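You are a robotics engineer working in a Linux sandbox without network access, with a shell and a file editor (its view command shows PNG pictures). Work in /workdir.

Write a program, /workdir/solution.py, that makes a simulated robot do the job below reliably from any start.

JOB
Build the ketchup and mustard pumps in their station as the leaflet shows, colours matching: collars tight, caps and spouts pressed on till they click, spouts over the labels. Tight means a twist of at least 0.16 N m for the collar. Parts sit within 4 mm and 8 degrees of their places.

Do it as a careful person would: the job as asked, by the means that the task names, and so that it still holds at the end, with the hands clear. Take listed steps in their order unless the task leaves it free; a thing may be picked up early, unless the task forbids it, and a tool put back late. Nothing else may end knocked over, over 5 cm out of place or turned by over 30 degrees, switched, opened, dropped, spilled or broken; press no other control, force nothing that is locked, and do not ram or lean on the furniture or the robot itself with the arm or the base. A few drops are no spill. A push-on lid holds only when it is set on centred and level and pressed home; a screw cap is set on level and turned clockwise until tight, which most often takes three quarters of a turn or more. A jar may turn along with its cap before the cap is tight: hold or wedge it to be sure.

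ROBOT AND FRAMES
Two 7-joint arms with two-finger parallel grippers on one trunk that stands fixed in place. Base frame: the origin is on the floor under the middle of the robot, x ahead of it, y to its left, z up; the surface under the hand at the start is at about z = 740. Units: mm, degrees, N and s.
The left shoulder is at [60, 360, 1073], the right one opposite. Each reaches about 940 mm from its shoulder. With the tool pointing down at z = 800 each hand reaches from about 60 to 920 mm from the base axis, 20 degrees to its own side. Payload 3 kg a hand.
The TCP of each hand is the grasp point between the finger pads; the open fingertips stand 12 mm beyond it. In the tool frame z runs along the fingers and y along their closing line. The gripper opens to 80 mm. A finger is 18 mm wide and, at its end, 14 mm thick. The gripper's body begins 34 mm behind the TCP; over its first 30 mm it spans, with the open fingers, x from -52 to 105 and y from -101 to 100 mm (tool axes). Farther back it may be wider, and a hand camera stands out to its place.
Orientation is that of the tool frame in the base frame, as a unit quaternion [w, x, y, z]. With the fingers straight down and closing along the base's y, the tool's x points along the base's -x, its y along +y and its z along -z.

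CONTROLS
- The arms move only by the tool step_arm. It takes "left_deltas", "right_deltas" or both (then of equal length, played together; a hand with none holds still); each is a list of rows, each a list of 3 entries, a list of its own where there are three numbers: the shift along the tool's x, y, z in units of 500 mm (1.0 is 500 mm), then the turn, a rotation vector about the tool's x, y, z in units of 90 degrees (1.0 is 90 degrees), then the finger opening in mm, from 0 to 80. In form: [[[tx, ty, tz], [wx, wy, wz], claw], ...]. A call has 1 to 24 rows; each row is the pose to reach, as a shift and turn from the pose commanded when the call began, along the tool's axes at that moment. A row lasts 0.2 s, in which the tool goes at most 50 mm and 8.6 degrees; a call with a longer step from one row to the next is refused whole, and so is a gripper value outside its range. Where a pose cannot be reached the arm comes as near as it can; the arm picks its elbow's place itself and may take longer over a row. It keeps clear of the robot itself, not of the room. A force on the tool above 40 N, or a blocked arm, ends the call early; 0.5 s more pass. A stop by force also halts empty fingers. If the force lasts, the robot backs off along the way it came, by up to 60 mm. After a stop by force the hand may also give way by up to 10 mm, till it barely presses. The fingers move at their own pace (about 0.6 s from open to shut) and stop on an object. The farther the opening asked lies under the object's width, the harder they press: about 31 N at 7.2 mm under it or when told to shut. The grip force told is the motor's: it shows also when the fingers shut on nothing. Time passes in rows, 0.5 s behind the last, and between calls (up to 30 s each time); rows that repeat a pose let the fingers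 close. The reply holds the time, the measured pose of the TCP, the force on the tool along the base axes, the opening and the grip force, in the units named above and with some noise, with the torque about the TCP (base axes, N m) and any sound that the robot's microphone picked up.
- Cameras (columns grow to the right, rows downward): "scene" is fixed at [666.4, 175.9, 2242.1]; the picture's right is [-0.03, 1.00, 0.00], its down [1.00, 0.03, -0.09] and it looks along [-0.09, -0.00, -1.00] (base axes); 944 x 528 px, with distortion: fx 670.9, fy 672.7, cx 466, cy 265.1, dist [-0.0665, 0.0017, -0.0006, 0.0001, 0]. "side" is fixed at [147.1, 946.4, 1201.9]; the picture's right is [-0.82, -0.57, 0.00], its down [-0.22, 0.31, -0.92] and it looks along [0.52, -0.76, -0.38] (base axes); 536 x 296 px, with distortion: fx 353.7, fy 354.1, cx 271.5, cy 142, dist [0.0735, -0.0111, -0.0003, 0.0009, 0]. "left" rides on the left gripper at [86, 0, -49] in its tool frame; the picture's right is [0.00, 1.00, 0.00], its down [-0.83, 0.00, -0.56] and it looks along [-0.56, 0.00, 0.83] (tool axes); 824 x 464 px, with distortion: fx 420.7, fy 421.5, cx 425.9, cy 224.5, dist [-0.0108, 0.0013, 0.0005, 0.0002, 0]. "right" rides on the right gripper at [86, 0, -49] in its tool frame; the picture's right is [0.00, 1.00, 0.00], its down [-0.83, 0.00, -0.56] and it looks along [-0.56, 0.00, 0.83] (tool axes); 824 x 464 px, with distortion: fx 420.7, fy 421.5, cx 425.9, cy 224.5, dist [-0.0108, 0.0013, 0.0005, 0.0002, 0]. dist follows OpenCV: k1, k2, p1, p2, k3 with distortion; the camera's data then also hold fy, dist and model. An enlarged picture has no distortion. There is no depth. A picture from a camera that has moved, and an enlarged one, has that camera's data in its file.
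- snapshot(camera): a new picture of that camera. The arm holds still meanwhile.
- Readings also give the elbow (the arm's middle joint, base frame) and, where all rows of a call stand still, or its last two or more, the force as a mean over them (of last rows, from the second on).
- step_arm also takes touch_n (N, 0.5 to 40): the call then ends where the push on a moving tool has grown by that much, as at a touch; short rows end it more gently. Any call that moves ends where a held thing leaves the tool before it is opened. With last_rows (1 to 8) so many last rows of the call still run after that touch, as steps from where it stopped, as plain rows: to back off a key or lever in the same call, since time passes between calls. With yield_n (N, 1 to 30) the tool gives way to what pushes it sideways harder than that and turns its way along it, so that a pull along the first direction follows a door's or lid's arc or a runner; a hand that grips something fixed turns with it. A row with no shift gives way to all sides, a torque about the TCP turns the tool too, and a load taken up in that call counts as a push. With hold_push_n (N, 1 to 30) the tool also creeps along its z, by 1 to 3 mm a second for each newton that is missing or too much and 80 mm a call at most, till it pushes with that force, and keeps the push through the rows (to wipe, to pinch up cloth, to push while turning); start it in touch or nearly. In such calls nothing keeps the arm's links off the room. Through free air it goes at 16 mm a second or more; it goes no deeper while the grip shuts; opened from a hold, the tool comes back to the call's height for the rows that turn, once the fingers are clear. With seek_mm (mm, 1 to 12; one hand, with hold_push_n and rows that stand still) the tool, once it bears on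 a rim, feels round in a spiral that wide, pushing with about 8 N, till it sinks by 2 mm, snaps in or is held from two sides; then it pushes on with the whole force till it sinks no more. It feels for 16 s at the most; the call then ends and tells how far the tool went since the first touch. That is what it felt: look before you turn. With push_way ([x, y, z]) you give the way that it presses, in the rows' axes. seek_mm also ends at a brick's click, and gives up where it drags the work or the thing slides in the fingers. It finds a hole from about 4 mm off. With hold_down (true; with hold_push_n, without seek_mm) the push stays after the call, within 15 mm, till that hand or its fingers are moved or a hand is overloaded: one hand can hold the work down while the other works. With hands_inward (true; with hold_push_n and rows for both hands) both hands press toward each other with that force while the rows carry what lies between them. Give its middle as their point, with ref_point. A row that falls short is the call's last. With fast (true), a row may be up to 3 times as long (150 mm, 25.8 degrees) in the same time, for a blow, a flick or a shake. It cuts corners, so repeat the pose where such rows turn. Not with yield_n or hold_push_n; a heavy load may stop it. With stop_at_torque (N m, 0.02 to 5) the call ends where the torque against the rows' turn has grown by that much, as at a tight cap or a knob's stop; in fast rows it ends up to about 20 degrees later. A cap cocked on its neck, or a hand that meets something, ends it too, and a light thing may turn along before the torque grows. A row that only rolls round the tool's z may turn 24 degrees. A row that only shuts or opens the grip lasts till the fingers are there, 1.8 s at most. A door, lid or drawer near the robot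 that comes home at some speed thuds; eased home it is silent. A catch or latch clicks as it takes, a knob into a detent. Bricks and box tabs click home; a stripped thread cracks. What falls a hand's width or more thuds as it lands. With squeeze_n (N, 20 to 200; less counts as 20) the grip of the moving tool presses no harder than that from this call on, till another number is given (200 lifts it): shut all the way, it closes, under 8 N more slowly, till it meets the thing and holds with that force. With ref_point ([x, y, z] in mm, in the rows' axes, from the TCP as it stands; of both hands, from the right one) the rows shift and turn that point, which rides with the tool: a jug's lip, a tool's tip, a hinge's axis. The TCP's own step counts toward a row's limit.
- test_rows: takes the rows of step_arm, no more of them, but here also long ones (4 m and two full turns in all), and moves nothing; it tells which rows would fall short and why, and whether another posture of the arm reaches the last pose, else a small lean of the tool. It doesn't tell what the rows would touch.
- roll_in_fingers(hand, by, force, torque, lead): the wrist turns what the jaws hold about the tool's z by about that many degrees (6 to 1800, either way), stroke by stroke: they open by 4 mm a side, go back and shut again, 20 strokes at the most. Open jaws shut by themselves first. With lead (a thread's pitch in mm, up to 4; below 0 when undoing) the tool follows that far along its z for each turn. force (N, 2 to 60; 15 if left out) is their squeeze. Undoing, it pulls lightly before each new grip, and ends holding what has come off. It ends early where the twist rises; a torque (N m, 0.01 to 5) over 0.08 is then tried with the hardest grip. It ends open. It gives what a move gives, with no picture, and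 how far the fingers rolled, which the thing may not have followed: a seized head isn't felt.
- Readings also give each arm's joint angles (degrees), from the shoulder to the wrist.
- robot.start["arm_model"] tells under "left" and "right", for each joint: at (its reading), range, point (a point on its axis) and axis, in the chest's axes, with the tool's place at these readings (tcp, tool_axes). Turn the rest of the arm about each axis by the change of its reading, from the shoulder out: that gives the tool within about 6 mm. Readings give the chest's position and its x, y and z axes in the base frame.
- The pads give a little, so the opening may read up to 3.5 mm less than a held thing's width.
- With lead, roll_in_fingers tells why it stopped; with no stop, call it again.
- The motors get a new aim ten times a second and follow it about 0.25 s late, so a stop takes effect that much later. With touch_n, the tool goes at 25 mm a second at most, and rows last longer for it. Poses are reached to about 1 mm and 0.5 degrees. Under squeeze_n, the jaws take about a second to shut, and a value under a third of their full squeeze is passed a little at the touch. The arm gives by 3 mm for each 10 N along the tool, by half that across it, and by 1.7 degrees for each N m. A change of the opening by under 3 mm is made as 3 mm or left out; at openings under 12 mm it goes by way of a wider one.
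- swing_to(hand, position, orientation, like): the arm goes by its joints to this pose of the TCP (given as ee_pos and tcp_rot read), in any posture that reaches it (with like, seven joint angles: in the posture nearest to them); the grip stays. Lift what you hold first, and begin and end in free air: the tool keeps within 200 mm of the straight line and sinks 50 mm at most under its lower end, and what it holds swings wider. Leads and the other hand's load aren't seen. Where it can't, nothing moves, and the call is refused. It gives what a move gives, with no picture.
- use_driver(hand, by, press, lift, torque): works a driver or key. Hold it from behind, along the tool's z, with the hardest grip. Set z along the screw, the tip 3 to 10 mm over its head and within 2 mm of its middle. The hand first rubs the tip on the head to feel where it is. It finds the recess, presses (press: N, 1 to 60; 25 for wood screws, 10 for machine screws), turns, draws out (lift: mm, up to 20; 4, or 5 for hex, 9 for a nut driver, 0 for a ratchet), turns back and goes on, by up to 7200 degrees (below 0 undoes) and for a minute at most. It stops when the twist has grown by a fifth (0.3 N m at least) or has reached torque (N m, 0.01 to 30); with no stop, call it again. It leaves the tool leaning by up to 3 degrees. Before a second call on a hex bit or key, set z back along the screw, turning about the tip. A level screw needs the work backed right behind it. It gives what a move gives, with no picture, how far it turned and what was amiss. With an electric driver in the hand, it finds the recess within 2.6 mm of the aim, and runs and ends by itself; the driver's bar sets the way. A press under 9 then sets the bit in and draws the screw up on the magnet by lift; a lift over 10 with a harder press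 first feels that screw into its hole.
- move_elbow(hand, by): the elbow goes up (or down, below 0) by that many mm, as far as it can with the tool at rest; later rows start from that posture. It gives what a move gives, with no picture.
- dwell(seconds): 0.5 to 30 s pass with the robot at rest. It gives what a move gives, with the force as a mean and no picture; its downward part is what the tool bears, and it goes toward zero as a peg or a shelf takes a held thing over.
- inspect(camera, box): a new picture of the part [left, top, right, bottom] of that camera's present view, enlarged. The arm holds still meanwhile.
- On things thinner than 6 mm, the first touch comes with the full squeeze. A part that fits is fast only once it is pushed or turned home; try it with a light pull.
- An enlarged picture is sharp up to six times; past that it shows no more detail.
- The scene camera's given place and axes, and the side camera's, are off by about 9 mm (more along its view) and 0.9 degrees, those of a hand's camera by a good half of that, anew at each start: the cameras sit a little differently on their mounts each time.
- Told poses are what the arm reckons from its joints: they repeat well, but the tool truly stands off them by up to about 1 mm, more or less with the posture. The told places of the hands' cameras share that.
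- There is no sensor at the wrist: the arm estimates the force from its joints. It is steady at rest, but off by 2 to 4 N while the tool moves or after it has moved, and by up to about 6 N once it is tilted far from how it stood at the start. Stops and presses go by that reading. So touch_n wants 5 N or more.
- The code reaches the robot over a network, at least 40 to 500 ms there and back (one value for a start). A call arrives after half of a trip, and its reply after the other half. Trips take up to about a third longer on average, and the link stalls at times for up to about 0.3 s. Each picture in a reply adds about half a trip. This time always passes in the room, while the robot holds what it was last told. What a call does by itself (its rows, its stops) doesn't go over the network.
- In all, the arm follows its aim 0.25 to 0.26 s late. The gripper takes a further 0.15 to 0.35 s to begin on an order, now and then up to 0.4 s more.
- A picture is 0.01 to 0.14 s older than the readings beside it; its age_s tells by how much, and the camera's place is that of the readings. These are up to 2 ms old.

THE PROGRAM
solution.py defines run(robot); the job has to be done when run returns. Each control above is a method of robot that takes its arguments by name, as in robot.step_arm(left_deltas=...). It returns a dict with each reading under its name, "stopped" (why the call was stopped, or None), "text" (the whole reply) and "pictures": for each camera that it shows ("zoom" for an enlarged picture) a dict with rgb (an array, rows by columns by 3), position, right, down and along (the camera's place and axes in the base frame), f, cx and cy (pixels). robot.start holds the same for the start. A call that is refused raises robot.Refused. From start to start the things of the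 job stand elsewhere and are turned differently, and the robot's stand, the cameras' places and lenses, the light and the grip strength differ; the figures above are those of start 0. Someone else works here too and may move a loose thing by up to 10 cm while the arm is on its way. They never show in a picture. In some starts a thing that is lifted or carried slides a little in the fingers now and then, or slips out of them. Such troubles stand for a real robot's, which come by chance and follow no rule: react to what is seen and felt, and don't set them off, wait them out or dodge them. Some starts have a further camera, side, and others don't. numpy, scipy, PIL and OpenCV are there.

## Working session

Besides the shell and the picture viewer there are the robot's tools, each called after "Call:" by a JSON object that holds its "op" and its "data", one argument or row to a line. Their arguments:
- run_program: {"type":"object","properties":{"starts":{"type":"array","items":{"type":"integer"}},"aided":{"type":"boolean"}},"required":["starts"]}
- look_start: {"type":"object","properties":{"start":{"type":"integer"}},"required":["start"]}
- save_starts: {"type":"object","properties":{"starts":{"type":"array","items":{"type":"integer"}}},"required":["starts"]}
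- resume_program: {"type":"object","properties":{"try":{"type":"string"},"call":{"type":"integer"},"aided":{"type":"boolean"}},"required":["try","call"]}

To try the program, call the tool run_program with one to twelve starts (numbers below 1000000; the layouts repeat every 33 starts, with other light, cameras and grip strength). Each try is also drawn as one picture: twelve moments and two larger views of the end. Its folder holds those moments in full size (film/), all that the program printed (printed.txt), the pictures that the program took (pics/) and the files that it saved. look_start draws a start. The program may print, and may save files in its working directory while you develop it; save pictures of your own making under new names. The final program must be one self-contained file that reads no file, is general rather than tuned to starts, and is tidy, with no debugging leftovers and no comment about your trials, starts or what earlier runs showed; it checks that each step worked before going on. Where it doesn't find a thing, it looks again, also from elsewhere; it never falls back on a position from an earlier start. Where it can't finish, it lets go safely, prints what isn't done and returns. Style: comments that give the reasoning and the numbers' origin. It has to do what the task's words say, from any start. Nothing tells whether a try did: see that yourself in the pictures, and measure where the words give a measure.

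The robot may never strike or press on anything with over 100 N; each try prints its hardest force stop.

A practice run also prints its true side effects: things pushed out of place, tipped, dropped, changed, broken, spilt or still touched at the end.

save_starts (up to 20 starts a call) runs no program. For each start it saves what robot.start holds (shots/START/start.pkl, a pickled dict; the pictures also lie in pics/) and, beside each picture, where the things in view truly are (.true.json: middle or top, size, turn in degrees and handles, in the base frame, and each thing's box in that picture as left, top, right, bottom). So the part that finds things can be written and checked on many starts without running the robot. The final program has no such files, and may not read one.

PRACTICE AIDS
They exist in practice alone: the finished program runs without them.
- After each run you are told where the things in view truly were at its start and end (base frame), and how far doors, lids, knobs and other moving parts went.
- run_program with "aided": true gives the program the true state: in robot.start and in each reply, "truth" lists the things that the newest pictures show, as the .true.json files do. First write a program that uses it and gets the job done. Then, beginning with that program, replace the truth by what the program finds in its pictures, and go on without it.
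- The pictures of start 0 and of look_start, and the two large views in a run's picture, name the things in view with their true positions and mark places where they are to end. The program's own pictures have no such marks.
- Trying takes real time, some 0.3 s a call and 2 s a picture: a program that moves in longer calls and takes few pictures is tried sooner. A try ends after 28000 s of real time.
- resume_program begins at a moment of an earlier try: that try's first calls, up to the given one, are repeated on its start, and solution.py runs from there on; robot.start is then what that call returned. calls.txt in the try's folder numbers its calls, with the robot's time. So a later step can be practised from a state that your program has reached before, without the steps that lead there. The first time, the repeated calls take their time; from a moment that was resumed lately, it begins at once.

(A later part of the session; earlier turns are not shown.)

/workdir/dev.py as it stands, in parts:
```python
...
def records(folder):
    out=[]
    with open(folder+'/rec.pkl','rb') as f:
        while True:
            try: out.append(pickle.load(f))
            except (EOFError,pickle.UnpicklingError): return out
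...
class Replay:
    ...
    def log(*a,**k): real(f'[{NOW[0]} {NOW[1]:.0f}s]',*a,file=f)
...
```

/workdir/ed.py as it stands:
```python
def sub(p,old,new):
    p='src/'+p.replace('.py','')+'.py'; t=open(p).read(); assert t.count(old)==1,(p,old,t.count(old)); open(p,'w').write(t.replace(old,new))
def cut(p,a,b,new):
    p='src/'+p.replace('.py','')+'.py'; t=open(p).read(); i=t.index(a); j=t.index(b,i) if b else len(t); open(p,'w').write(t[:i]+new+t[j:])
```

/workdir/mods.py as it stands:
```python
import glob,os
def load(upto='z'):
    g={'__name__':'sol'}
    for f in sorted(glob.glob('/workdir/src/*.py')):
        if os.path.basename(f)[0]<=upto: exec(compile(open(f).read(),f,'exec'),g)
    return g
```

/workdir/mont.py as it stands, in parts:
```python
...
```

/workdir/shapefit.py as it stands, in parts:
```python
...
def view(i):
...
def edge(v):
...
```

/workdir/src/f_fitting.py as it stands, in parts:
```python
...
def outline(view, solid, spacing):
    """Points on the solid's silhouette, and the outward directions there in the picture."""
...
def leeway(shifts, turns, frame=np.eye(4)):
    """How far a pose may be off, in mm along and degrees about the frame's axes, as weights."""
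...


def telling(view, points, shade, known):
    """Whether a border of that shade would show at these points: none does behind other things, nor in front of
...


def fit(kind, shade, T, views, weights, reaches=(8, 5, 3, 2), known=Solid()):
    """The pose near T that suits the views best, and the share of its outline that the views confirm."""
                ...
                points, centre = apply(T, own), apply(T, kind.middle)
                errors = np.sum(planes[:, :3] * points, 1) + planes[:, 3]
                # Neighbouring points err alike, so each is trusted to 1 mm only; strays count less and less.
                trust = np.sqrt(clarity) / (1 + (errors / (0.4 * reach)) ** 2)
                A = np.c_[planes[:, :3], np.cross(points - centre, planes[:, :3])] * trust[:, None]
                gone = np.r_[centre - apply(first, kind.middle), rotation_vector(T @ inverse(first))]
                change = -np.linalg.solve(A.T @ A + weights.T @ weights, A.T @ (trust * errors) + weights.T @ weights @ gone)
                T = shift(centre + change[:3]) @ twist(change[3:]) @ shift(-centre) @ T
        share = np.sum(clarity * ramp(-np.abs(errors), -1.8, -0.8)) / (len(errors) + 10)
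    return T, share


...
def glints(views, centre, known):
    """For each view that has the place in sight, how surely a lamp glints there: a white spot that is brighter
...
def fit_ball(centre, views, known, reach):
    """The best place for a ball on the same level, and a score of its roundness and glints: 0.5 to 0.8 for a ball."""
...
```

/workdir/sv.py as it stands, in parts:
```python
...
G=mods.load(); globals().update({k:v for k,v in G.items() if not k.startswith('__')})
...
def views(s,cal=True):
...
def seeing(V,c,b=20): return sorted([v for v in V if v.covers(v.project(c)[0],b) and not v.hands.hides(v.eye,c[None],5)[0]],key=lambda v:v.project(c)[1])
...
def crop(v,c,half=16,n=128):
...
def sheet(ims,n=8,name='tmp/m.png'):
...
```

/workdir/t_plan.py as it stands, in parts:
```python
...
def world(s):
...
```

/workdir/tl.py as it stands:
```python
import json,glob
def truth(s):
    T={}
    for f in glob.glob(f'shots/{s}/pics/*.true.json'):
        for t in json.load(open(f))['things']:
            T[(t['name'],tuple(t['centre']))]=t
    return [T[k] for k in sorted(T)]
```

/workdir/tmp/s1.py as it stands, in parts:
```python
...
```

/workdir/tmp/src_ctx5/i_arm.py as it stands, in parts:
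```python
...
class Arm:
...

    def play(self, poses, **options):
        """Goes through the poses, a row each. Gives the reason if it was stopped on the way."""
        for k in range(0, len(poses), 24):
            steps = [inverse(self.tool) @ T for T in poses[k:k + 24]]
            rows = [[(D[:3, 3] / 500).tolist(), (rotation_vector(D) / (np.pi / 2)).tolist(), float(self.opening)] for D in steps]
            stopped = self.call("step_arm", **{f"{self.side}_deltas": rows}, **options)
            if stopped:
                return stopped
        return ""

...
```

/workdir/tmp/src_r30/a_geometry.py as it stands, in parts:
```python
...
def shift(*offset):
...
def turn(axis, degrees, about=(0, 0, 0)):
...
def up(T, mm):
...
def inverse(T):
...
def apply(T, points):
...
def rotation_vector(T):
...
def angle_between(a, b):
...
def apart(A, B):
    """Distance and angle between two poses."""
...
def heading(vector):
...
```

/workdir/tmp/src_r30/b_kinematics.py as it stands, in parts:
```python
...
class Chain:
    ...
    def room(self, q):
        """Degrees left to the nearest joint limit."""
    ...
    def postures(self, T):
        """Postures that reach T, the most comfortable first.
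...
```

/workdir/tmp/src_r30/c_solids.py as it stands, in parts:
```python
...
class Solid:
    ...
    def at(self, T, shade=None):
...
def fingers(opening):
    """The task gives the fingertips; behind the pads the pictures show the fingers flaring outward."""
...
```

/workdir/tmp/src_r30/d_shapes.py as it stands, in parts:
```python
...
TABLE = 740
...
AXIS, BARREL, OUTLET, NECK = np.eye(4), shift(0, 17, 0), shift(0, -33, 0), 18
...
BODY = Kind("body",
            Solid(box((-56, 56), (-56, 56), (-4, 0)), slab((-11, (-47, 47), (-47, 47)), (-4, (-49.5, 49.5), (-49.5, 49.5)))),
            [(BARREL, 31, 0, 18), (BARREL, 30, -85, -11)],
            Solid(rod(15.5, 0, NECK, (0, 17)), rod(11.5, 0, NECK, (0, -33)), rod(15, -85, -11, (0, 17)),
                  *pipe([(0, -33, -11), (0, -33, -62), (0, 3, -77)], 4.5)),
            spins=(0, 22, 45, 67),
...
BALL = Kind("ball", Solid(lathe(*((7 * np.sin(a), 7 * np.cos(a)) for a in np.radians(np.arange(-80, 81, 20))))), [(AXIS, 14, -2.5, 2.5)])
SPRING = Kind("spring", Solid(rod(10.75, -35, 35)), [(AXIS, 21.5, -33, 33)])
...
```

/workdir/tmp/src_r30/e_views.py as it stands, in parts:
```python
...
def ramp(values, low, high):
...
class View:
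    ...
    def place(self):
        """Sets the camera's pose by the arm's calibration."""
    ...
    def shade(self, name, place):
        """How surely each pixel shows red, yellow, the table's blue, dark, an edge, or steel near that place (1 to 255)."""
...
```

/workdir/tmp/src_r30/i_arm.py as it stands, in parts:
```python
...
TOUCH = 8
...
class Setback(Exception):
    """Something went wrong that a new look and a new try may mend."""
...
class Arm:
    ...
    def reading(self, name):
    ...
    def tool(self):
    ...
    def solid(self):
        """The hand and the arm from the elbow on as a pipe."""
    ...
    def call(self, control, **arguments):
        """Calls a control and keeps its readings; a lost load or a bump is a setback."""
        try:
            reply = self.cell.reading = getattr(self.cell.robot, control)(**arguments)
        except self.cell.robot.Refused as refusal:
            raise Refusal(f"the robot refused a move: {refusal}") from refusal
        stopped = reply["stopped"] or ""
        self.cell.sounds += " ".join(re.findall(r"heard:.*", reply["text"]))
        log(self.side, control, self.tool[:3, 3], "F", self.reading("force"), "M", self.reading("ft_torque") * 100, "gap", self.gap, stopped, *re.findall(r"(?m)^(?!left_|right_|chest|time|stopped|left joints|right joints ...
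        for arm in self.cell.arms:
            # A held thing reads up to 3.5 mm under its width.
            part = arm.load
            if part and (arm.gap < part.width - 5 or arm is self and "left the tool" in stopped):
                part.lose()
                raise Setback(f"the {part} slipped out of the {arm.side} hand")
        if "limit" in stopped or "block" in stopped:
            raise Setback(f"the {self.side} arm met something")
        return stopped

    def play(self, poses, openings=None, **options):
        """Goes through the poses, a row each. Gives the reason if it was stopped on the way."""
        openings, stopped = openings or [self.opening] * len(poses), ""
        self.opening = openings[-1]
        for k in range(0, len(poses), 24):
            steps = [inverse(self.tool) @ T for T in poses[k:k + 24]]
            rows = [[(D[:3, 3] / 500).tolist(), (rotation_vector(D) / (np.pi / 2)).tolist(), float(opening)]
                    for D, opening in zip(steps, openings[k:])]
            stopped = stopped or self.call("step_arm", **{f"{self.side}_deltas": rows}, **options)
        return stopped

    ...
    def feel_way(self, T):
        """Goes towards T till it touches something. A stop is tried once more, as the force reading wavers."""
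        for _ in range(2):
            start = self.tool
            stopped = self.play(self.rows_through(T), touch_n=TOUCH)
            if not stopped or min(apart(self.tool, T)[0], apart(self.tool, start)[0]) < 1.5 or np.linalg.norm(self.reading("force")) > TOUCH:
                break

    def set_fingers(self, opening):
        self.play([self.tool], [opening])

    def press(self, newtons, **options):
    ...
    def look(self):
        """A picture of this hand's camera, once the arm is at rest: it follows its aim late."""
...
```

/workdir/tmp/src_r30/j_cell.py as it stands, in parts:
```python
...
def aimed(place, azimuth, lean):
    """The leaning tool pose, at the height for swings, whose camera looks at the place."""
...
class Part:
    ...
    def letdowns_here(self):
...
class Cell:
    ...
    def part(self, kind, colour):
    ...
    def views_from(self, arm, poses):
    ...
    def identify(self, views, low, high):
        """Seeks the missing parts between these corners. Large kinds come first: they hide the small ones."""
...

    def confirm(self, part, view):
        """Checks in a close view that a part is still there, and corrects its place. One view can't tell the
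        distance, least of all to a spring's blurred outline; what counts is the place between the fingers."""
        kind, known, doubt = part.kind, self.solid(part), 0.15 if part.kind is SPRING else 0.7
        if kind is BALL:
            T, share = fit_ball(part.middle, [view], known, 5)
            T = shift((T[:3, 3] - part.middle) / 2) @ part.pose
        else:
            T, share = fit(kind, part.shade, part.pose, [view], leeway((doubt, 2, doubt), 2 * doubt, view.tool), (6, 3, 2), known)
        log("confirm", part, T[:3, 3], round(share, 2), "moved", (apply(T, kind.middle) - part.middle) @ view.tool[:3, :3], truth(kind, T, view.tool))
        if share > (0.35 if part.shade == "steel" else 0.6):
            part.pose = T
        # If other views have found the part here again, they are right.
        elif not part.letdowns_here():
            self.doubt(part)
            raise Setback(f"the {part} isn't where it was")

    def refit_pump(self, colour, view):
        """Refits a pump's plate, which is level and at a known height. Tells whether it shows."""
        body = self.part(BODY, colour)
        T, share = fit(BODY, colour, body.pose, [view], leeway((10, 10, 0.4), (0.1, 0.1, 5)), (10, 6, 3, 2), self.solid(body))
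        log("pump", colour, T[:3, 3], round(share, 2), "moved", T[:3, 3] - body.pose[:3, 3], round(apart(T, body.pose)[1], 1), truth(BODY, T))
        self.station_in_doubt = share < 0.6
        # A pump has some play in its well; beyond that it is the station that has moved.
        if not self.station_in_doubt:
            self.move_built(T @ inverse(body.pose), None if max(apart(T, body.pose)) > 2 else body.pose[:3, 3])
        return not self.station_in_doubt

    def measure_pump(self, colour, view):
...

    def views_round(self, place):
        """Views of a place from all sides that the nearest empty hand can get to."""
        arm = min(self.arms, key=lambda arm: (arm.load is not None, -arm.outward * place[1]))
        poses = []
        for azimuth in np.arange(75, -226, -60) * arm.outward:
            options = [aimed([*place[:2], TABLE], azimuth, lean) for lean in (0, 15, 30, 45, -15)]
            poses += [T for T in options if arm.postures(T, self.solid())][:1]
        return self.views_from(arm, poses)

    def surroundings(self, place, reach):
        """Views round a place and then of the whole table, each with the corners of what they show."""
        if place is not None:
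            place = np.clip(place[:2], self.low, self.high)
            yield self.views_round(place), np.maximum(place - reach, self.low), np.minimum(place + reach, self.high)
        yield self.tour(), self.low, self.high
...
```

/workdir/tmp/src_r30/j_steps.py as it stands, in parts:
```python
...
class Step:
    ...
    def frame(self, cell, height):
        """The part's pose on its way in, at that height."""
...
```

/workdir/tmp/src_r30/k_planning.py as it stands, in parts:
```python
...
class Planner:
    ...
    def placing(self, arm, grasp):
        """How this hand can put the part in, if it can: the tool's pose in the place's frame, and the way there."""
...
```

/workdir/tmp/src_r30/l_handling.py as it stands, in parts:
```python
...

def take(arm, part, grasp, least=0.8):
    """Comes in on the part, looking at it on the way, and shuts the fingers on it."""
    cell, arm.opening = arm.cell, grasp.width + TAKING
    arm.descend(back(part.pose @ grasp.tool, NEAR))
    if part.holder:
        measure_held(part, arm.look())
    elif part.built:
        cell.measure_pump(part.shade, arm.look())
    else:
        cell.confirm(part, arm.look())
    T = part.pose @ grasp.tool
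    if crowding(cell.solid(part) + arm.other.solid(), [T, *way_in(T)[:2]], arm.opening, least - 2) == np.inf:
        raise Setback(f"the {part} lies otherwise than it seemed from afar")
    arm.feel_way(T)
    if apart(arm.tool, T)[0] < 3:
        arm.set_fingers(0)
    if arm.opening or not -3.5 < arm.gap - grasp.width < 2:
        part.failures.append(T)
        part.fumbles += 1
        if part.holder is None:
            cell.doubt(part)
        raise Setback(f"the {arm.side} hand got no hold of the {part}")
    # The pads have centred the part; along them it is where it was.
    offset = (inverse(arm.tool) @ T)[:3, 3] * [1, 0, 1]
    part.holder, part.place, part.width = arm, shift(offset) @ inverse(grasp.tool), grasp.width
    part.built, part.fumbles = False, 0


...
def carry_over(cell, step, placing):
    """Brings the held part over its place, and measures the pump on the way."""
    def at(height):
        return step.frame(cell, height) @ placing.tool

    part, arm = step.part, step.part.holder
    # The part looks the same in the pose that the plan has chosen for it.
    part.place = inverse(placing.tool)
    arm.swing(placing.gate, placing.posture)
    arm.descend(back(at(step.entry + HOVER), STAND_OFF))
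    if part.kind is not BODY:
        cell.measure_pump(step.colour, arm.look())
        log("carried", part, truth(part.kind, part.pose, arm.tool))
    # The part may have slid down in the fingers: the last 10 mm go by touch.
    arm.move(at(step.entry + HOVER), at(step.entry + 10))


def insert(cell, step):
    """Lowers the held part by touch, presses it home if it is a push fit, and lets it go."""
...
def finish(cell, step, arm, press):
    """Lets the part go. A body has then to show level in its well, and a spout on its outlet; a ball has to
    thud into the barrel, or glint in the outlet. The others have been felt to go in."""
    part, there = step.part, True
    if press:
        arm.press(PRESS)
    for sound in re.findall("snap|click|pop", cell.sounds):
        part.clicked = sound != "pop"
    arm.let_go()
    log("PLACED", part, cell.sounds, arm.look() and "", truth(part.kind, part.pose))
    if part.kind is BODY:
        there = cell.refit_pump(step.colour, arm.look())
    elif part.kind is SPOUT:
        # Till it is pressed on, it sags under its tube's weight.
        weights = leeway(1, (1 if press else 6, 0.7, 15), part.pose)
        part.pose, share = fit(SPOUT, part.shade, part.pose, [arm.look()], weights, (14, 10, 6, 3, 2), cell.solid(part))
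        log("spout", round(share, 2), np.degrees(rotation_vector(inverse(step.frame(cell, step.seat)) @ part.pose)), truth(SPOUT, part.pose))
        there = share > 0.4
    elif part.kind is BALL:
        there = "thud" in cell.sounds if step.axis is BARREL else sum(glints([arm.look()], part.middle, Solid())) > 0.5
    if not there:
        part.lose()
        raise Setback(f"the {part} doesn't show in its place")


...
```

```bash
cd /workdir && python - <<'EOF'
import sys; sys.path.insert(0,'/workdir')
from ed import sub,cut
sub('f_fitting','''    planes = np.c_[outward, -np.sum(outward * (pixels + found * step * outward), 1)] @ view.P
''','''    # The glints of steel bloom about 1.1 mm past its edge.
    border = pixels + (found * step - 1.1 * per_mm * (shade == "steel")) * outward
    planes = np.c_[outward, -np.sum(outward * border, 1)] @ view.P
''')
EOF
python tmp/s2.py 3:195:874:17 3:212:874:17 3:254:874:17 7:99:805:14 7:228:805:14 7:271:805:14 7:294:805:14 7:347:503:31 14:134:873:167 14:252:883:80 2:232:514:-237 23:278:526:-454 2>&1 | grep found | cut -c1-150; cat t_find.py t_world.py | head -60; ls runs | grep -E "^02[45]" | tr '\n' ' '
```

```text
    found steel spring [875.9  15.9 775.1] [  0.8  -1.8 100. ] 0.61 ERR [ 1.9 -1.1  0.1] tilt 1/0
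    found steel spring [876.5  16.3 775.5] [  0.6  -1.2 100. ] 0.61 ERR [ 2.5 -0.7  0.5] tilt 1/0
    found steel spring [876.2  16.4 775. ] [  1.   -1.3 100. ] 0.61 ERR [ 2.2 -0.6 -0. ] tilt 1/0
    found steel spring [805.9  13.  775. ] [ -0.7  -0.4 100. ] 0.54 ERR [ 0.9 -1.  -0. ] tilt 0/0
    found steel spring [805.9  13.3 775. ] [   1.2   -1.5 -100. ] 0.71 ERR [ 0.9 -0.7  0. ] tilt 179/0
    found steel spring [804.9  13.2 775. ] [ -1.6   0.6 100. ] 0.54 ERR [-0.1 -0.8  0. ] tilt 1/0
    found steel spring [806.3  12.9 775. ] [  -0.6    0.  -100. ] 0.57 ERR [ 1.3 -1.1 -0. ] tilt 180/0
    found steel spring [503.9  31.2 775.1] [ -0.1   2.1 100. ] 0.6 ERR [ 0.9 -0.8  0.1] tilt 1/0
    found steel spring [872.3 168.1 775. ] [   1.2    0.5 -100. ] 0.53 ERR [-0.7  1.1  0. ] tilt 179/0
    found steel spring [882.8  81.6 750.9] [ 78.4 -62.    1.3] 0.66 ERR [-0.2  2.6 -0.1] tilt 89/90
    found steel spring [ 514.5 -236.8  750.8] [100.    2.8   1.1] 0.6 ERR [ 0.5  0.2 -0.2] tilt 89/90
    found steel spring [ 527.4 -453.9  751.3] [98.7 15.3  3.6] 0.68 ERR [1.4 0.1 0.3] tilt 88/90
from sv import *
NAMES={'body':'pump body','ball':'valve ball','cap':'plunger cap'}
CEN={'body':(0,0,-33.5),'ball':(0,0,0),'spring':(0,0,0),'plunger':(0,0,37.5),'collar':(0,0,9),'cap':(0,0,11),'spout':(0,-25.5,25.5)}
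def rep(s,kind,T,share):
    c=apply(T,CEN[kind.name]); C=[t for t in tl.truth(s) if t['name']==NAMES.get(kind.name,kind.name)]
    t=min(C,key=lambda t:np.linalg.norm(t['centre']-c)); e=c-t['centre']; tilt=angle_between(T[:3,2],Z); dt=(tilt-t['tilt'])*(kind is not BALL)
    if kind is SPRING: dt=min(dt,180-tilt-t['tilt'],key=abs)
    dy=wrap(heading(T[:,0])-t['yaw']) if kind in(BODY,SPOUT) else 0
    if np.linalg.norm(e)>40 and kind is SPOUT: return f'?{share:.2f}'
    bad=np.linalg.norm(e)>4 or abs(dt)>9 or abs(dy)>7
    return f'{kind.name} {share:.2f} !!{np.linalg.norm(e):.0f} dt{dt:.0f} dy{dy:.0f} at {c.round()}' if bad else f'{kind.name[:2]}{share*100:.0f}'
if __name__=='__main__':
  for s in map(int,sys.argv[1:]):
    V=views(s); t=time.time(); out=[]
    lo,hi,F=find_furniture(V,(350,-850),(1250,900)); S=find_station(V,lo,hi)
    tr=[x for x in tl.truth(s) if x['name']=='sauce station'][0]
    out.append(f"table {lo} {hi} station {S[:2,3]-tr['centre'][:2]} {wrap(heading(S[:,0])-tr['yaw']):.1f} t{time.time()-t:.0f}")
    known=F+STATION.at(S)+Solid(box((0,2000),(-2000,2000),(700,TABLE)))
    g=Grid((lo[0]-20,lo[1],742),(965,hi[1],880),4); fl=[]
    for wanted,shades in(([BODY],COLOURS),([SPOUT,PLUNGER,COLLAR,CAP],COLOURS),([SPRING]*2,['steel'])):
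        for c in shades:
            f=find_parts(wanted,c,V,g,known); fl+=f; out+=[rep(s,*x) for x in f]+[f'MISSING {c} {len(wanted)-len(f)}']*(len(f)<len(wanted))
            for k,T,_ in f: known+=k.solid.at(T)
        out.append(f't{time.time()-t:.0f}')
    f=find_balls(5,V,lo,(955,hi[1]),known); out+=[rep(s,*x) for x in f]; out.append(f't{time.time()-t:.0f}')
    print(s,' '.join(out[1:]))
"""survey results of recorded tours -> tmp/world{s}.pkl"""
from sv import *
from t_find import rep
for s in map(int,sys.argv[1:]):
    V=views(s); cell=V[0].arm.cell; out=[]; t=time.time()
    G['calibrate']=lambda *a:None; G['truth']=lambda k,T:(k,T); G['log']=lambda *a:out.append(rep(s,*a[-1],a[-2]))
    cell.survey(V); print(s,*out,'MISSING',*[str(p) for p in cell.parts if p.pose is None],'%.0f'%(time.time()-t))
    pickle.dump((cell.room.pieces,cell.station,[p.pose for p in cell.parts],cell.low,cell.high),open(f'tmp/world{s}.pkl','wb'))
024_start0 024_start1 024_start10 024_start2 024_start3 024_start4 024_start5 024_start6 024_start7 024_start8 024_start9 025_start11 025_start12 025_start13 025_start14 025_start16 025_start17 025_start22 025_start23 025_start6 
```

```bash
cd /workdir && cat > tmp/s4.py <<'EOF'
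import sys; sys.path.insert(0,'.'); sys.path.insert(0,'tmp')
from sv import *
from t_plan import world
from t_find import rep
for s in map(int,sys.argv[1:]):
    V=views(s); cell=world(s); out=[]; t=time.time()
    cell.room=Solid(*cell.room.pieces,shades=['steel']+['']*(len(cell.room.pieces)-1))
    cell.parts.append(Part(SPRING,'steel'))
    for p in cell.parts:
        if p.kind is SPRING: p.place=None
    def lg(*a):
        k,T=a[-1]; c=T[:3,3]; tr=min((x for x in tl.truth(s) if x['name']=='spring'),key=lambda x:np.linalg.norm(x['centre']-c))
        out.append(f"{a[-2]} {c-tr['centre']} t{min(angle_between(T[:3,2],Z),angle_between(T[:3,2],-Z)):.0f}/{tr['tilt']};")
    G['truth']=lambda k,T:(k,T); G['log']=lg
    cell.identify(V,cell.low,cell.high); print(s,*out,'%.0fs'%(time.time()-t),flush=True)
EOF
(python tmp/s4.py 0 1 2 3 4 5 6 7 8 9 > tmp/o1.txt 2>&1 &  python tmp/s4.py 10 11 12 13 14 16 17 22 23 > tmp/o2.txt 2>&1; wait); cat tmp/o1.txt tmp/o2.txt | sed 's/  */ /g'; python - <<'EOF'
import tl
for s in range(33):
    for t in tl.truth(s):
        if t['name']=='spring' and t['tilt'] not in (0,90): print(s,t)
EOF
```

```text
0 0.58 [-0.1 -0.8 -0.1] t1/0; 0.55 [ 0.4 -1.2 -0.1] t1/0; 8s
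1 0.74 [ 0.7 -0.6 -0.1] t0/0; 0.62 [ 0.7 -0.4 1.4] t72/75; 8s
2 0.62 [-1.3 0. -0.5] t0/0; 0.47 [ 2.3 -0.1 -3.5] t90/90; 8s
3 0.58 [ 0.1 -0.9 0.1] t1/0; 0.59 [ 1.7 -1.1 -0.2] t1/0; 0.53 [ -34.9 -301.3 -7.1] t83/0; 6s
4 0.65 [ 2.4 -0.6 -0.1] t1/0; 0.63 [ 0.3 -1.3 -0. ] t1/0; 8s
5 0.55 [ 0.6 -1. -0.1] t1/0; 0.53 [-0.2 -1.3 -0.3] t1/0; 8s
6 0.74 [ 0.1 0.1 -0.2] t1/0; 0.59 [ 0. -1.3 -0. ] t1/0; 9s
7 0.71 [ 0.5 -0.8 -0.1] t1/0; 0.67 [ 1.1 -0.1 0. ] t1/0; 9s
8 0.73 [-0.6 1.2 -0.1] t1/0; 0.66 [ 3. -0.7 0.1] t90/90; 8s
9 0.69 [ 0.3 -1.1 -0. ] t1/0; 0.55 [-0.2 -0.1 0.1] t1/0; 0.36 [171.9 211.5 81.1] t77/0; 8s
10 0.66 [0.2 0.3 0. ] t89/90; 0.61 [ 0.3 0.6 -0.7] t90/90; 0.42 [ 70.6 165.5 109.6] t89/90; 8s
11 0.65 [ 0.2 -0.3 -0.2] t1/0; 0.51 [ 1.5 -0.9 -0.2] t34/34; 9s
12 0.68 [ 1.9 -0.6 -0.1] t1/0; 0.66 [ 0.7 -0.9 -2. ] t87/90; 9s
13 0.48 [0.8 1.2 0.4] t0/0; 0.4 [ 0.9 -2.1 -0. ] t1/0; 9s
14 0.59 [ 0.1 0.6 -0.2] t1/0; 0.57 [-0.9 1.7 -0.2] t0/0; 9s
16 0.53 [-0.9 0.5 -0.1] t1/0; 0.47 [-1.3 1.7 0.5] t1/0; 9s
17 0.55 [1.1 0. 0.1] t1/0; 0.43 [ 1. 0.3 -0.1] t1/0; 10s
22 0.68 [ 1.6 -1.1 -0.1] t1/0; 0.71 [ 0.7 -0.9 -0.1] t1/0; 11s
23 0.56 [ 1.3 0.3 -0.3] t90/90; 0.57 [ 0.1 1.3 -0. ] t1/0; 10s
1 {'name': 'spring', 'centre': [671.0, 222.0, 759.0], 'size': [22.0, 21.0, 70.0], 'yaw': 175.0, 'tilt': 75, 'foot_top_z': [736.0, 783.0], 'box': [387, 267, 461, 308]}
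11 {'name': 'spring', 'centre': [737.0, -53.0, 775.0], 'size': [22.0, 21.0, 70.0], 'yaw': 23.0, 'tilt': 34, 'foot_top_z': [738.0, 812.0], 'box': [181, 239, 198, 286]}
```

```bash
cd /workdir && cat > tmp/s5.py <<'EOF'
import sys; sys.path.insert(0,'.'); sys.path.insert(0,'tmp')
from sv import *
ims=[]
for s,c in (3,(874-34.9,17-301.3,768)),(13,None),(17,None):
    V=views(s)
    for c in [np.array(c)] if c else [np.array(t['centre']) for t in tl.truth(s) if t['name']=='spring']:
        W=seeing(V,c)[:10]; row=[crop(v,c,60,150) for v in W]; pad=[0*row[0][0]]*(10-len(row))
        ims+=[r[0] for r in row]+pad+[cv2.cvtColor(cv2.warpAffine(v.shade('steel',c),r[1],(150,150)),cv2.COLOR_GRAY2BGR) for v,r in zip(W,row)]+pad
sheet(ims,10)
EOF
python tmp/s5.py
```

```text
(no output)
```

View /workdir/tmp/m.png

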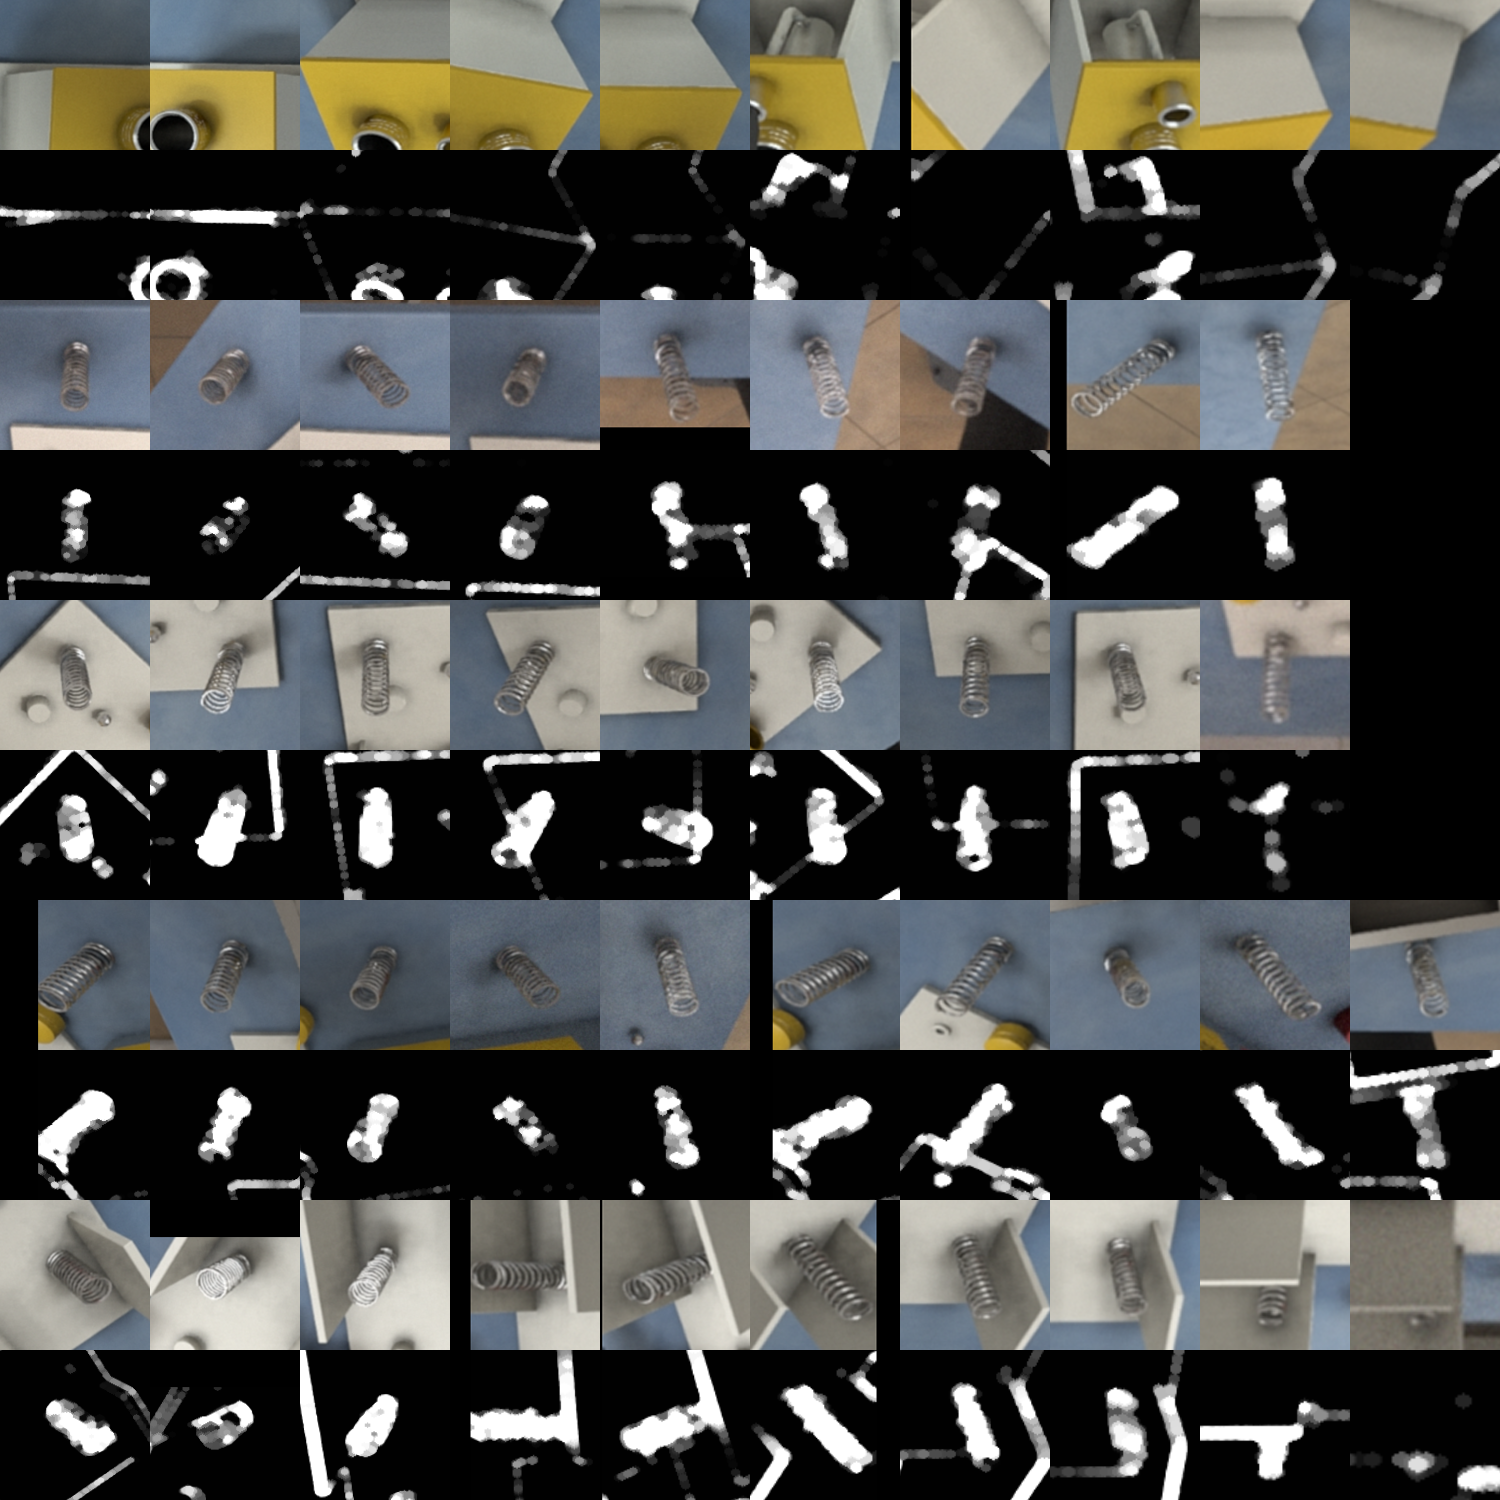

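```bash
cd /workdir && python - <<'EOF'
import sys; sys.path.insert(0,'/workdir')
from ed import sub,cut
sub('f_fitting','''        share = np.sum(clarity * ramp(-np.abs(errors), -1.8, -0.8)) / (len(errors) + 10)
''','''        # A few points may fit by chance, the more likely the more views there are to choose from.
        share = np.sum(clarity * ramp(-np.abs(errors), -1.8, -0.8)) / (len(errors) + 10 * min(len(views), 4))
''')
cut('j_cell','''    def confirm(self, part, view):''','''    def refit_pump''','''    def confirm(self, part, view):
        """Checks in a close view that a part is still there, and corrects its place. One view can't tell the
        distance, least of all to a spring's blurred outline; what counts is the place between the fingers.
        Where the view tells nothing, the fingers will."""
        kind, known, doubt = part.kind, self.solid(part), 0.15 if part.kind is SPRING else 0.7
        points = outline(view, kind.shown.at(part.pose), 2)[0]
        if not len(points) or telling(view, points, part.shade, known).mean() < (0.9 if kind is BALL else 0.4):
            log("confirm", part, "hidden", truth(kind, part.pose, view.tool))
            return
        if kind is BALL:
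            T, share = fit_ball(part.middle, [view], known, 6)
            T = shift(0.7 * (T[:3, 3] - part.middle)) @ part.pose
        else:
            T, share = fit(kind, part.shade, part.pose, [view], leeway((doubt, 2, doubt), 2 * doubt, view.tool), (6, 3, 2), known)
        log("confirm", part, T[:3, 3], round(share, 2), "moved", (apply(T, kind.middle) - part.middle) @ view.tool[:3, :3], truth(kind, T, view.tool))
        if share > (0.3 if part.shade == "steel" else 0.42):
            part.pose = up(T, (part.middle - apply(T, kind.middle))[2])
        # If other views have found the part here again, they are right.
        elif not part.letdowns_here():
            self.doubt(part)
            raise Setback(f"the {part} isn't where it was")

''')
sub('j_cell','self.station_in_doubt = share < 0.6','self.station_in_doubt = share < 0.5')
sub('j_cell','''    def views_round(self, place):
        """Views of a place from all sides that the nearest empty hand can get to."""
        arm = min(self.arms, key=lambda arm: (arm.load is not None, -arm.outward * place[1]))
        poses = []
        for azimuth in np.arange(75, -226, -60) * arm.outward:
            options = [aimed([*place[:2], TABLE], azimuth, lean) for lean in (0, 15, 30, 45, -15)]
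            poses += [T for T in options if arm.postures(T, self.solid())][:1]
        return self.views_from(arm, poses)
''','''    def views_round(self, place):
        """Views of a place from all sides that the nearest empty hand can get to."""
        arm = min(self.arms, key=lambda arm: (arm.load is not None, -arm.outward * place[1]))
        poses = []
        for azimuth in np.arange(75, -226, -60) * arm.outward:
            options = [aimed([*place[:2], TABLE], azimuth, lean) for lean in (0, 15, 30, 45, -15)]
            poses += [T for T in options if arm.postures(T, self.solid())][:1]
        return self.views_from(arm, poses)

    def view_down(self, arm, place):
        """A view from straight above a place: the camera looks 34 degrees aside of the fingers."""
        options = sorted((aimed(place, azimuth, 30) for azimuth in range(0, 360, 30)), key=lambda T: apart(T, arm.tool)[1])
        return self.views_from(arm, islice((T for T in options if arm.postures(T, self.solid())), 1))
''')
sub('l_handling','''sum(glints([arm.look()], part.middle, Solid())) > 0.5''','''sum(glints(cell.view_down(arm, part.middle), part.middle, Solid())) > 0.5''')
# --- a hard touch is a touch
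sub('i_arm','''        if "limit" in stopped or "block" in stopped:
''','''        if ("limit" in stopped or "block" in stopped) and "touch_n" not in arguments:
''')
sub('i_arm','''            if not stopped or min(apart(self.tool, T)[0], apart(self.tool, start)[0]) < 1.5 or np.linalg.norm(self.reading("force")) > TOUCH:
                break
''','''            if "as was asked" not in stopped or min(apart(self.tool, T)[0], apart(self.tool, start)[0]) < 1.5 or np.linalg.norm(self.reading("force")) > TOUCH:
                break
''')
sub('i_arm','''"""Goes towards T till it touches something. A stop is tried once more, as the force reading wavers."""''','''"""Goes towards T till it touches something. After a soft touch it tries once more, as the force reading wavers."""''')
sub('i_arm','''    def play(self, poses, openings=None, **options):
        """Goes through the poses, a row each. Gives the reason if it was stopped on the way."""
        openings, stopped = openings or [self.opening] * len(poses), ""
        self.opening = openings[-1]
        for k in range(0, len(poses), 24):
            steps = [inverse(self.tool) @ T for T in poses[k:k + 24]]
            rows = [[(D[:3, 3] / 500).tolist(), (rotation_vector(D) / (np.pi / 2)).tolist(), float(opening)]
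                    for D, opening in zip(steps, openings[k:])]
''','''    def play(self, poses, **options):
        """Goes through the poses, a row each. Gives the reason if it was stopped on the way."""
        stopped = ""
        for k in range(0, len(poses), 24):
            steps = [inverse(self.tool) @ T for T in poses[k:k + 24]]
            rows = [[(D[:3, 3] / 500).tolist(), (rotation_vector(D) / (np.pi / 2)).tolist(), float(self.opening)] for D in steps]
''')
sub('i_arm','''        self.play([self.tool], [opening])
''','''        self.opening = opening
        self.play([self.tool])
''')
# --- the body's spin
sub('l_handling','''        return step.frame(cell, height) @ placing.tool
''','''        return step.frame(cell, height) @ inverse(part.place)
''')
sub('l_handling','''    if part.kind is not BODY:
        cell.measure_pump(step.colour, arm.look())
        log("carried", part, truth(part.kind, part.pose, arm.tool))
''','''    if part.kind is BODY:
        measure_spin(part)
    else:
        cell.measure_pump(step.colour, arm.look())
    log("carried", part, truth(part.kind, part.pose, arm.tool))
''')
sub('l_handling','''def take(arm, part, grasp''','''def measure_spin(body):
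    """A body may turn about its neck between the pads, and its square lip has to meet the well to 2 degrees."""
    T, share = fit(BODY, body.shade, body.pose, [body.holder.look()], leeway((5, 5, 1), (1.5, 1.5, 20), body.pose), (20, 14, 8, 5, 3, 2))
    log("spin", round(share, 2), np.degrees(rotation_vector(inverse(body.pose) @ T)), truth(BODY, body.pose))
    if share > 0.45:
        body.pose = body.pose @ turn(Z, heading((inverse(body.pose) @ T)[:, 0]), BARREL[:3, 3])


def take(arm, part, grasp''')
sub('l_handling','''"""Brings the held part over its place, and measures the pump on the way."""''','''"""Brings the held part over its place, and measures the pump or the held body on the way."""''')
EOF
grep -n "the torque grew\|as was asked" runs/030_start0/rec.pkl | head -1; python - <<'EOF'
import sys; sys.path.insert(0,'/workdir')
import dev,collections,re
c=collections.Counter()
for s in (9,12,7):
    for n,k,r in dev.records(f'/workdir/runs/030_start{s}')[1:]:
        if not isinstance(r,str) and r.get('stopped'): c[re.sub(r'\d+','N',r['stopped'])[:150]]+=1
for k,v in c.items(): print(v,k)
EOF
```

```text
35 stopped in row N (left hand): the force on the tool changed by as much as was asked; the commanded pose now lies on the row's line, as far along as th
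22 stopped in row N (right hand): the force on the tool changed by as much as was asked; the commanded pose now lies on the row's line, as far along as t
16 stopped in row N (left hand): the torque grew by the amount asked; the commanded pose is now the measured one
1 stopped in row N (right hand): the held thing left the tool; the commanded pose is now the measured one
8 stopped in row N (right hand): the torque grew by the amount asked; the commanded pose is now the measured one
3 stopped in row N (left hand): the force on the tool passed its limit at N N (the readings are from after the stop); the commanded pose is now the meas
1 stopped (left hand): the held thing left the tool; the commanded pose is now the measured one
3 stopped in row N (left hand): it sank and bears again, or is held from two sides; the commanded pose is now the measured one
1 stopped in row N (right hand): the force on the tool passed its limit at N N (the readings are from after the stop); the commanded pose is now the mea
1 stopped in row N (right hand): it sank and bears again, or is held from two sides; the commanded pose is now the measured onegrep: runs/030_start0/rec.pkl: binary file matches
```

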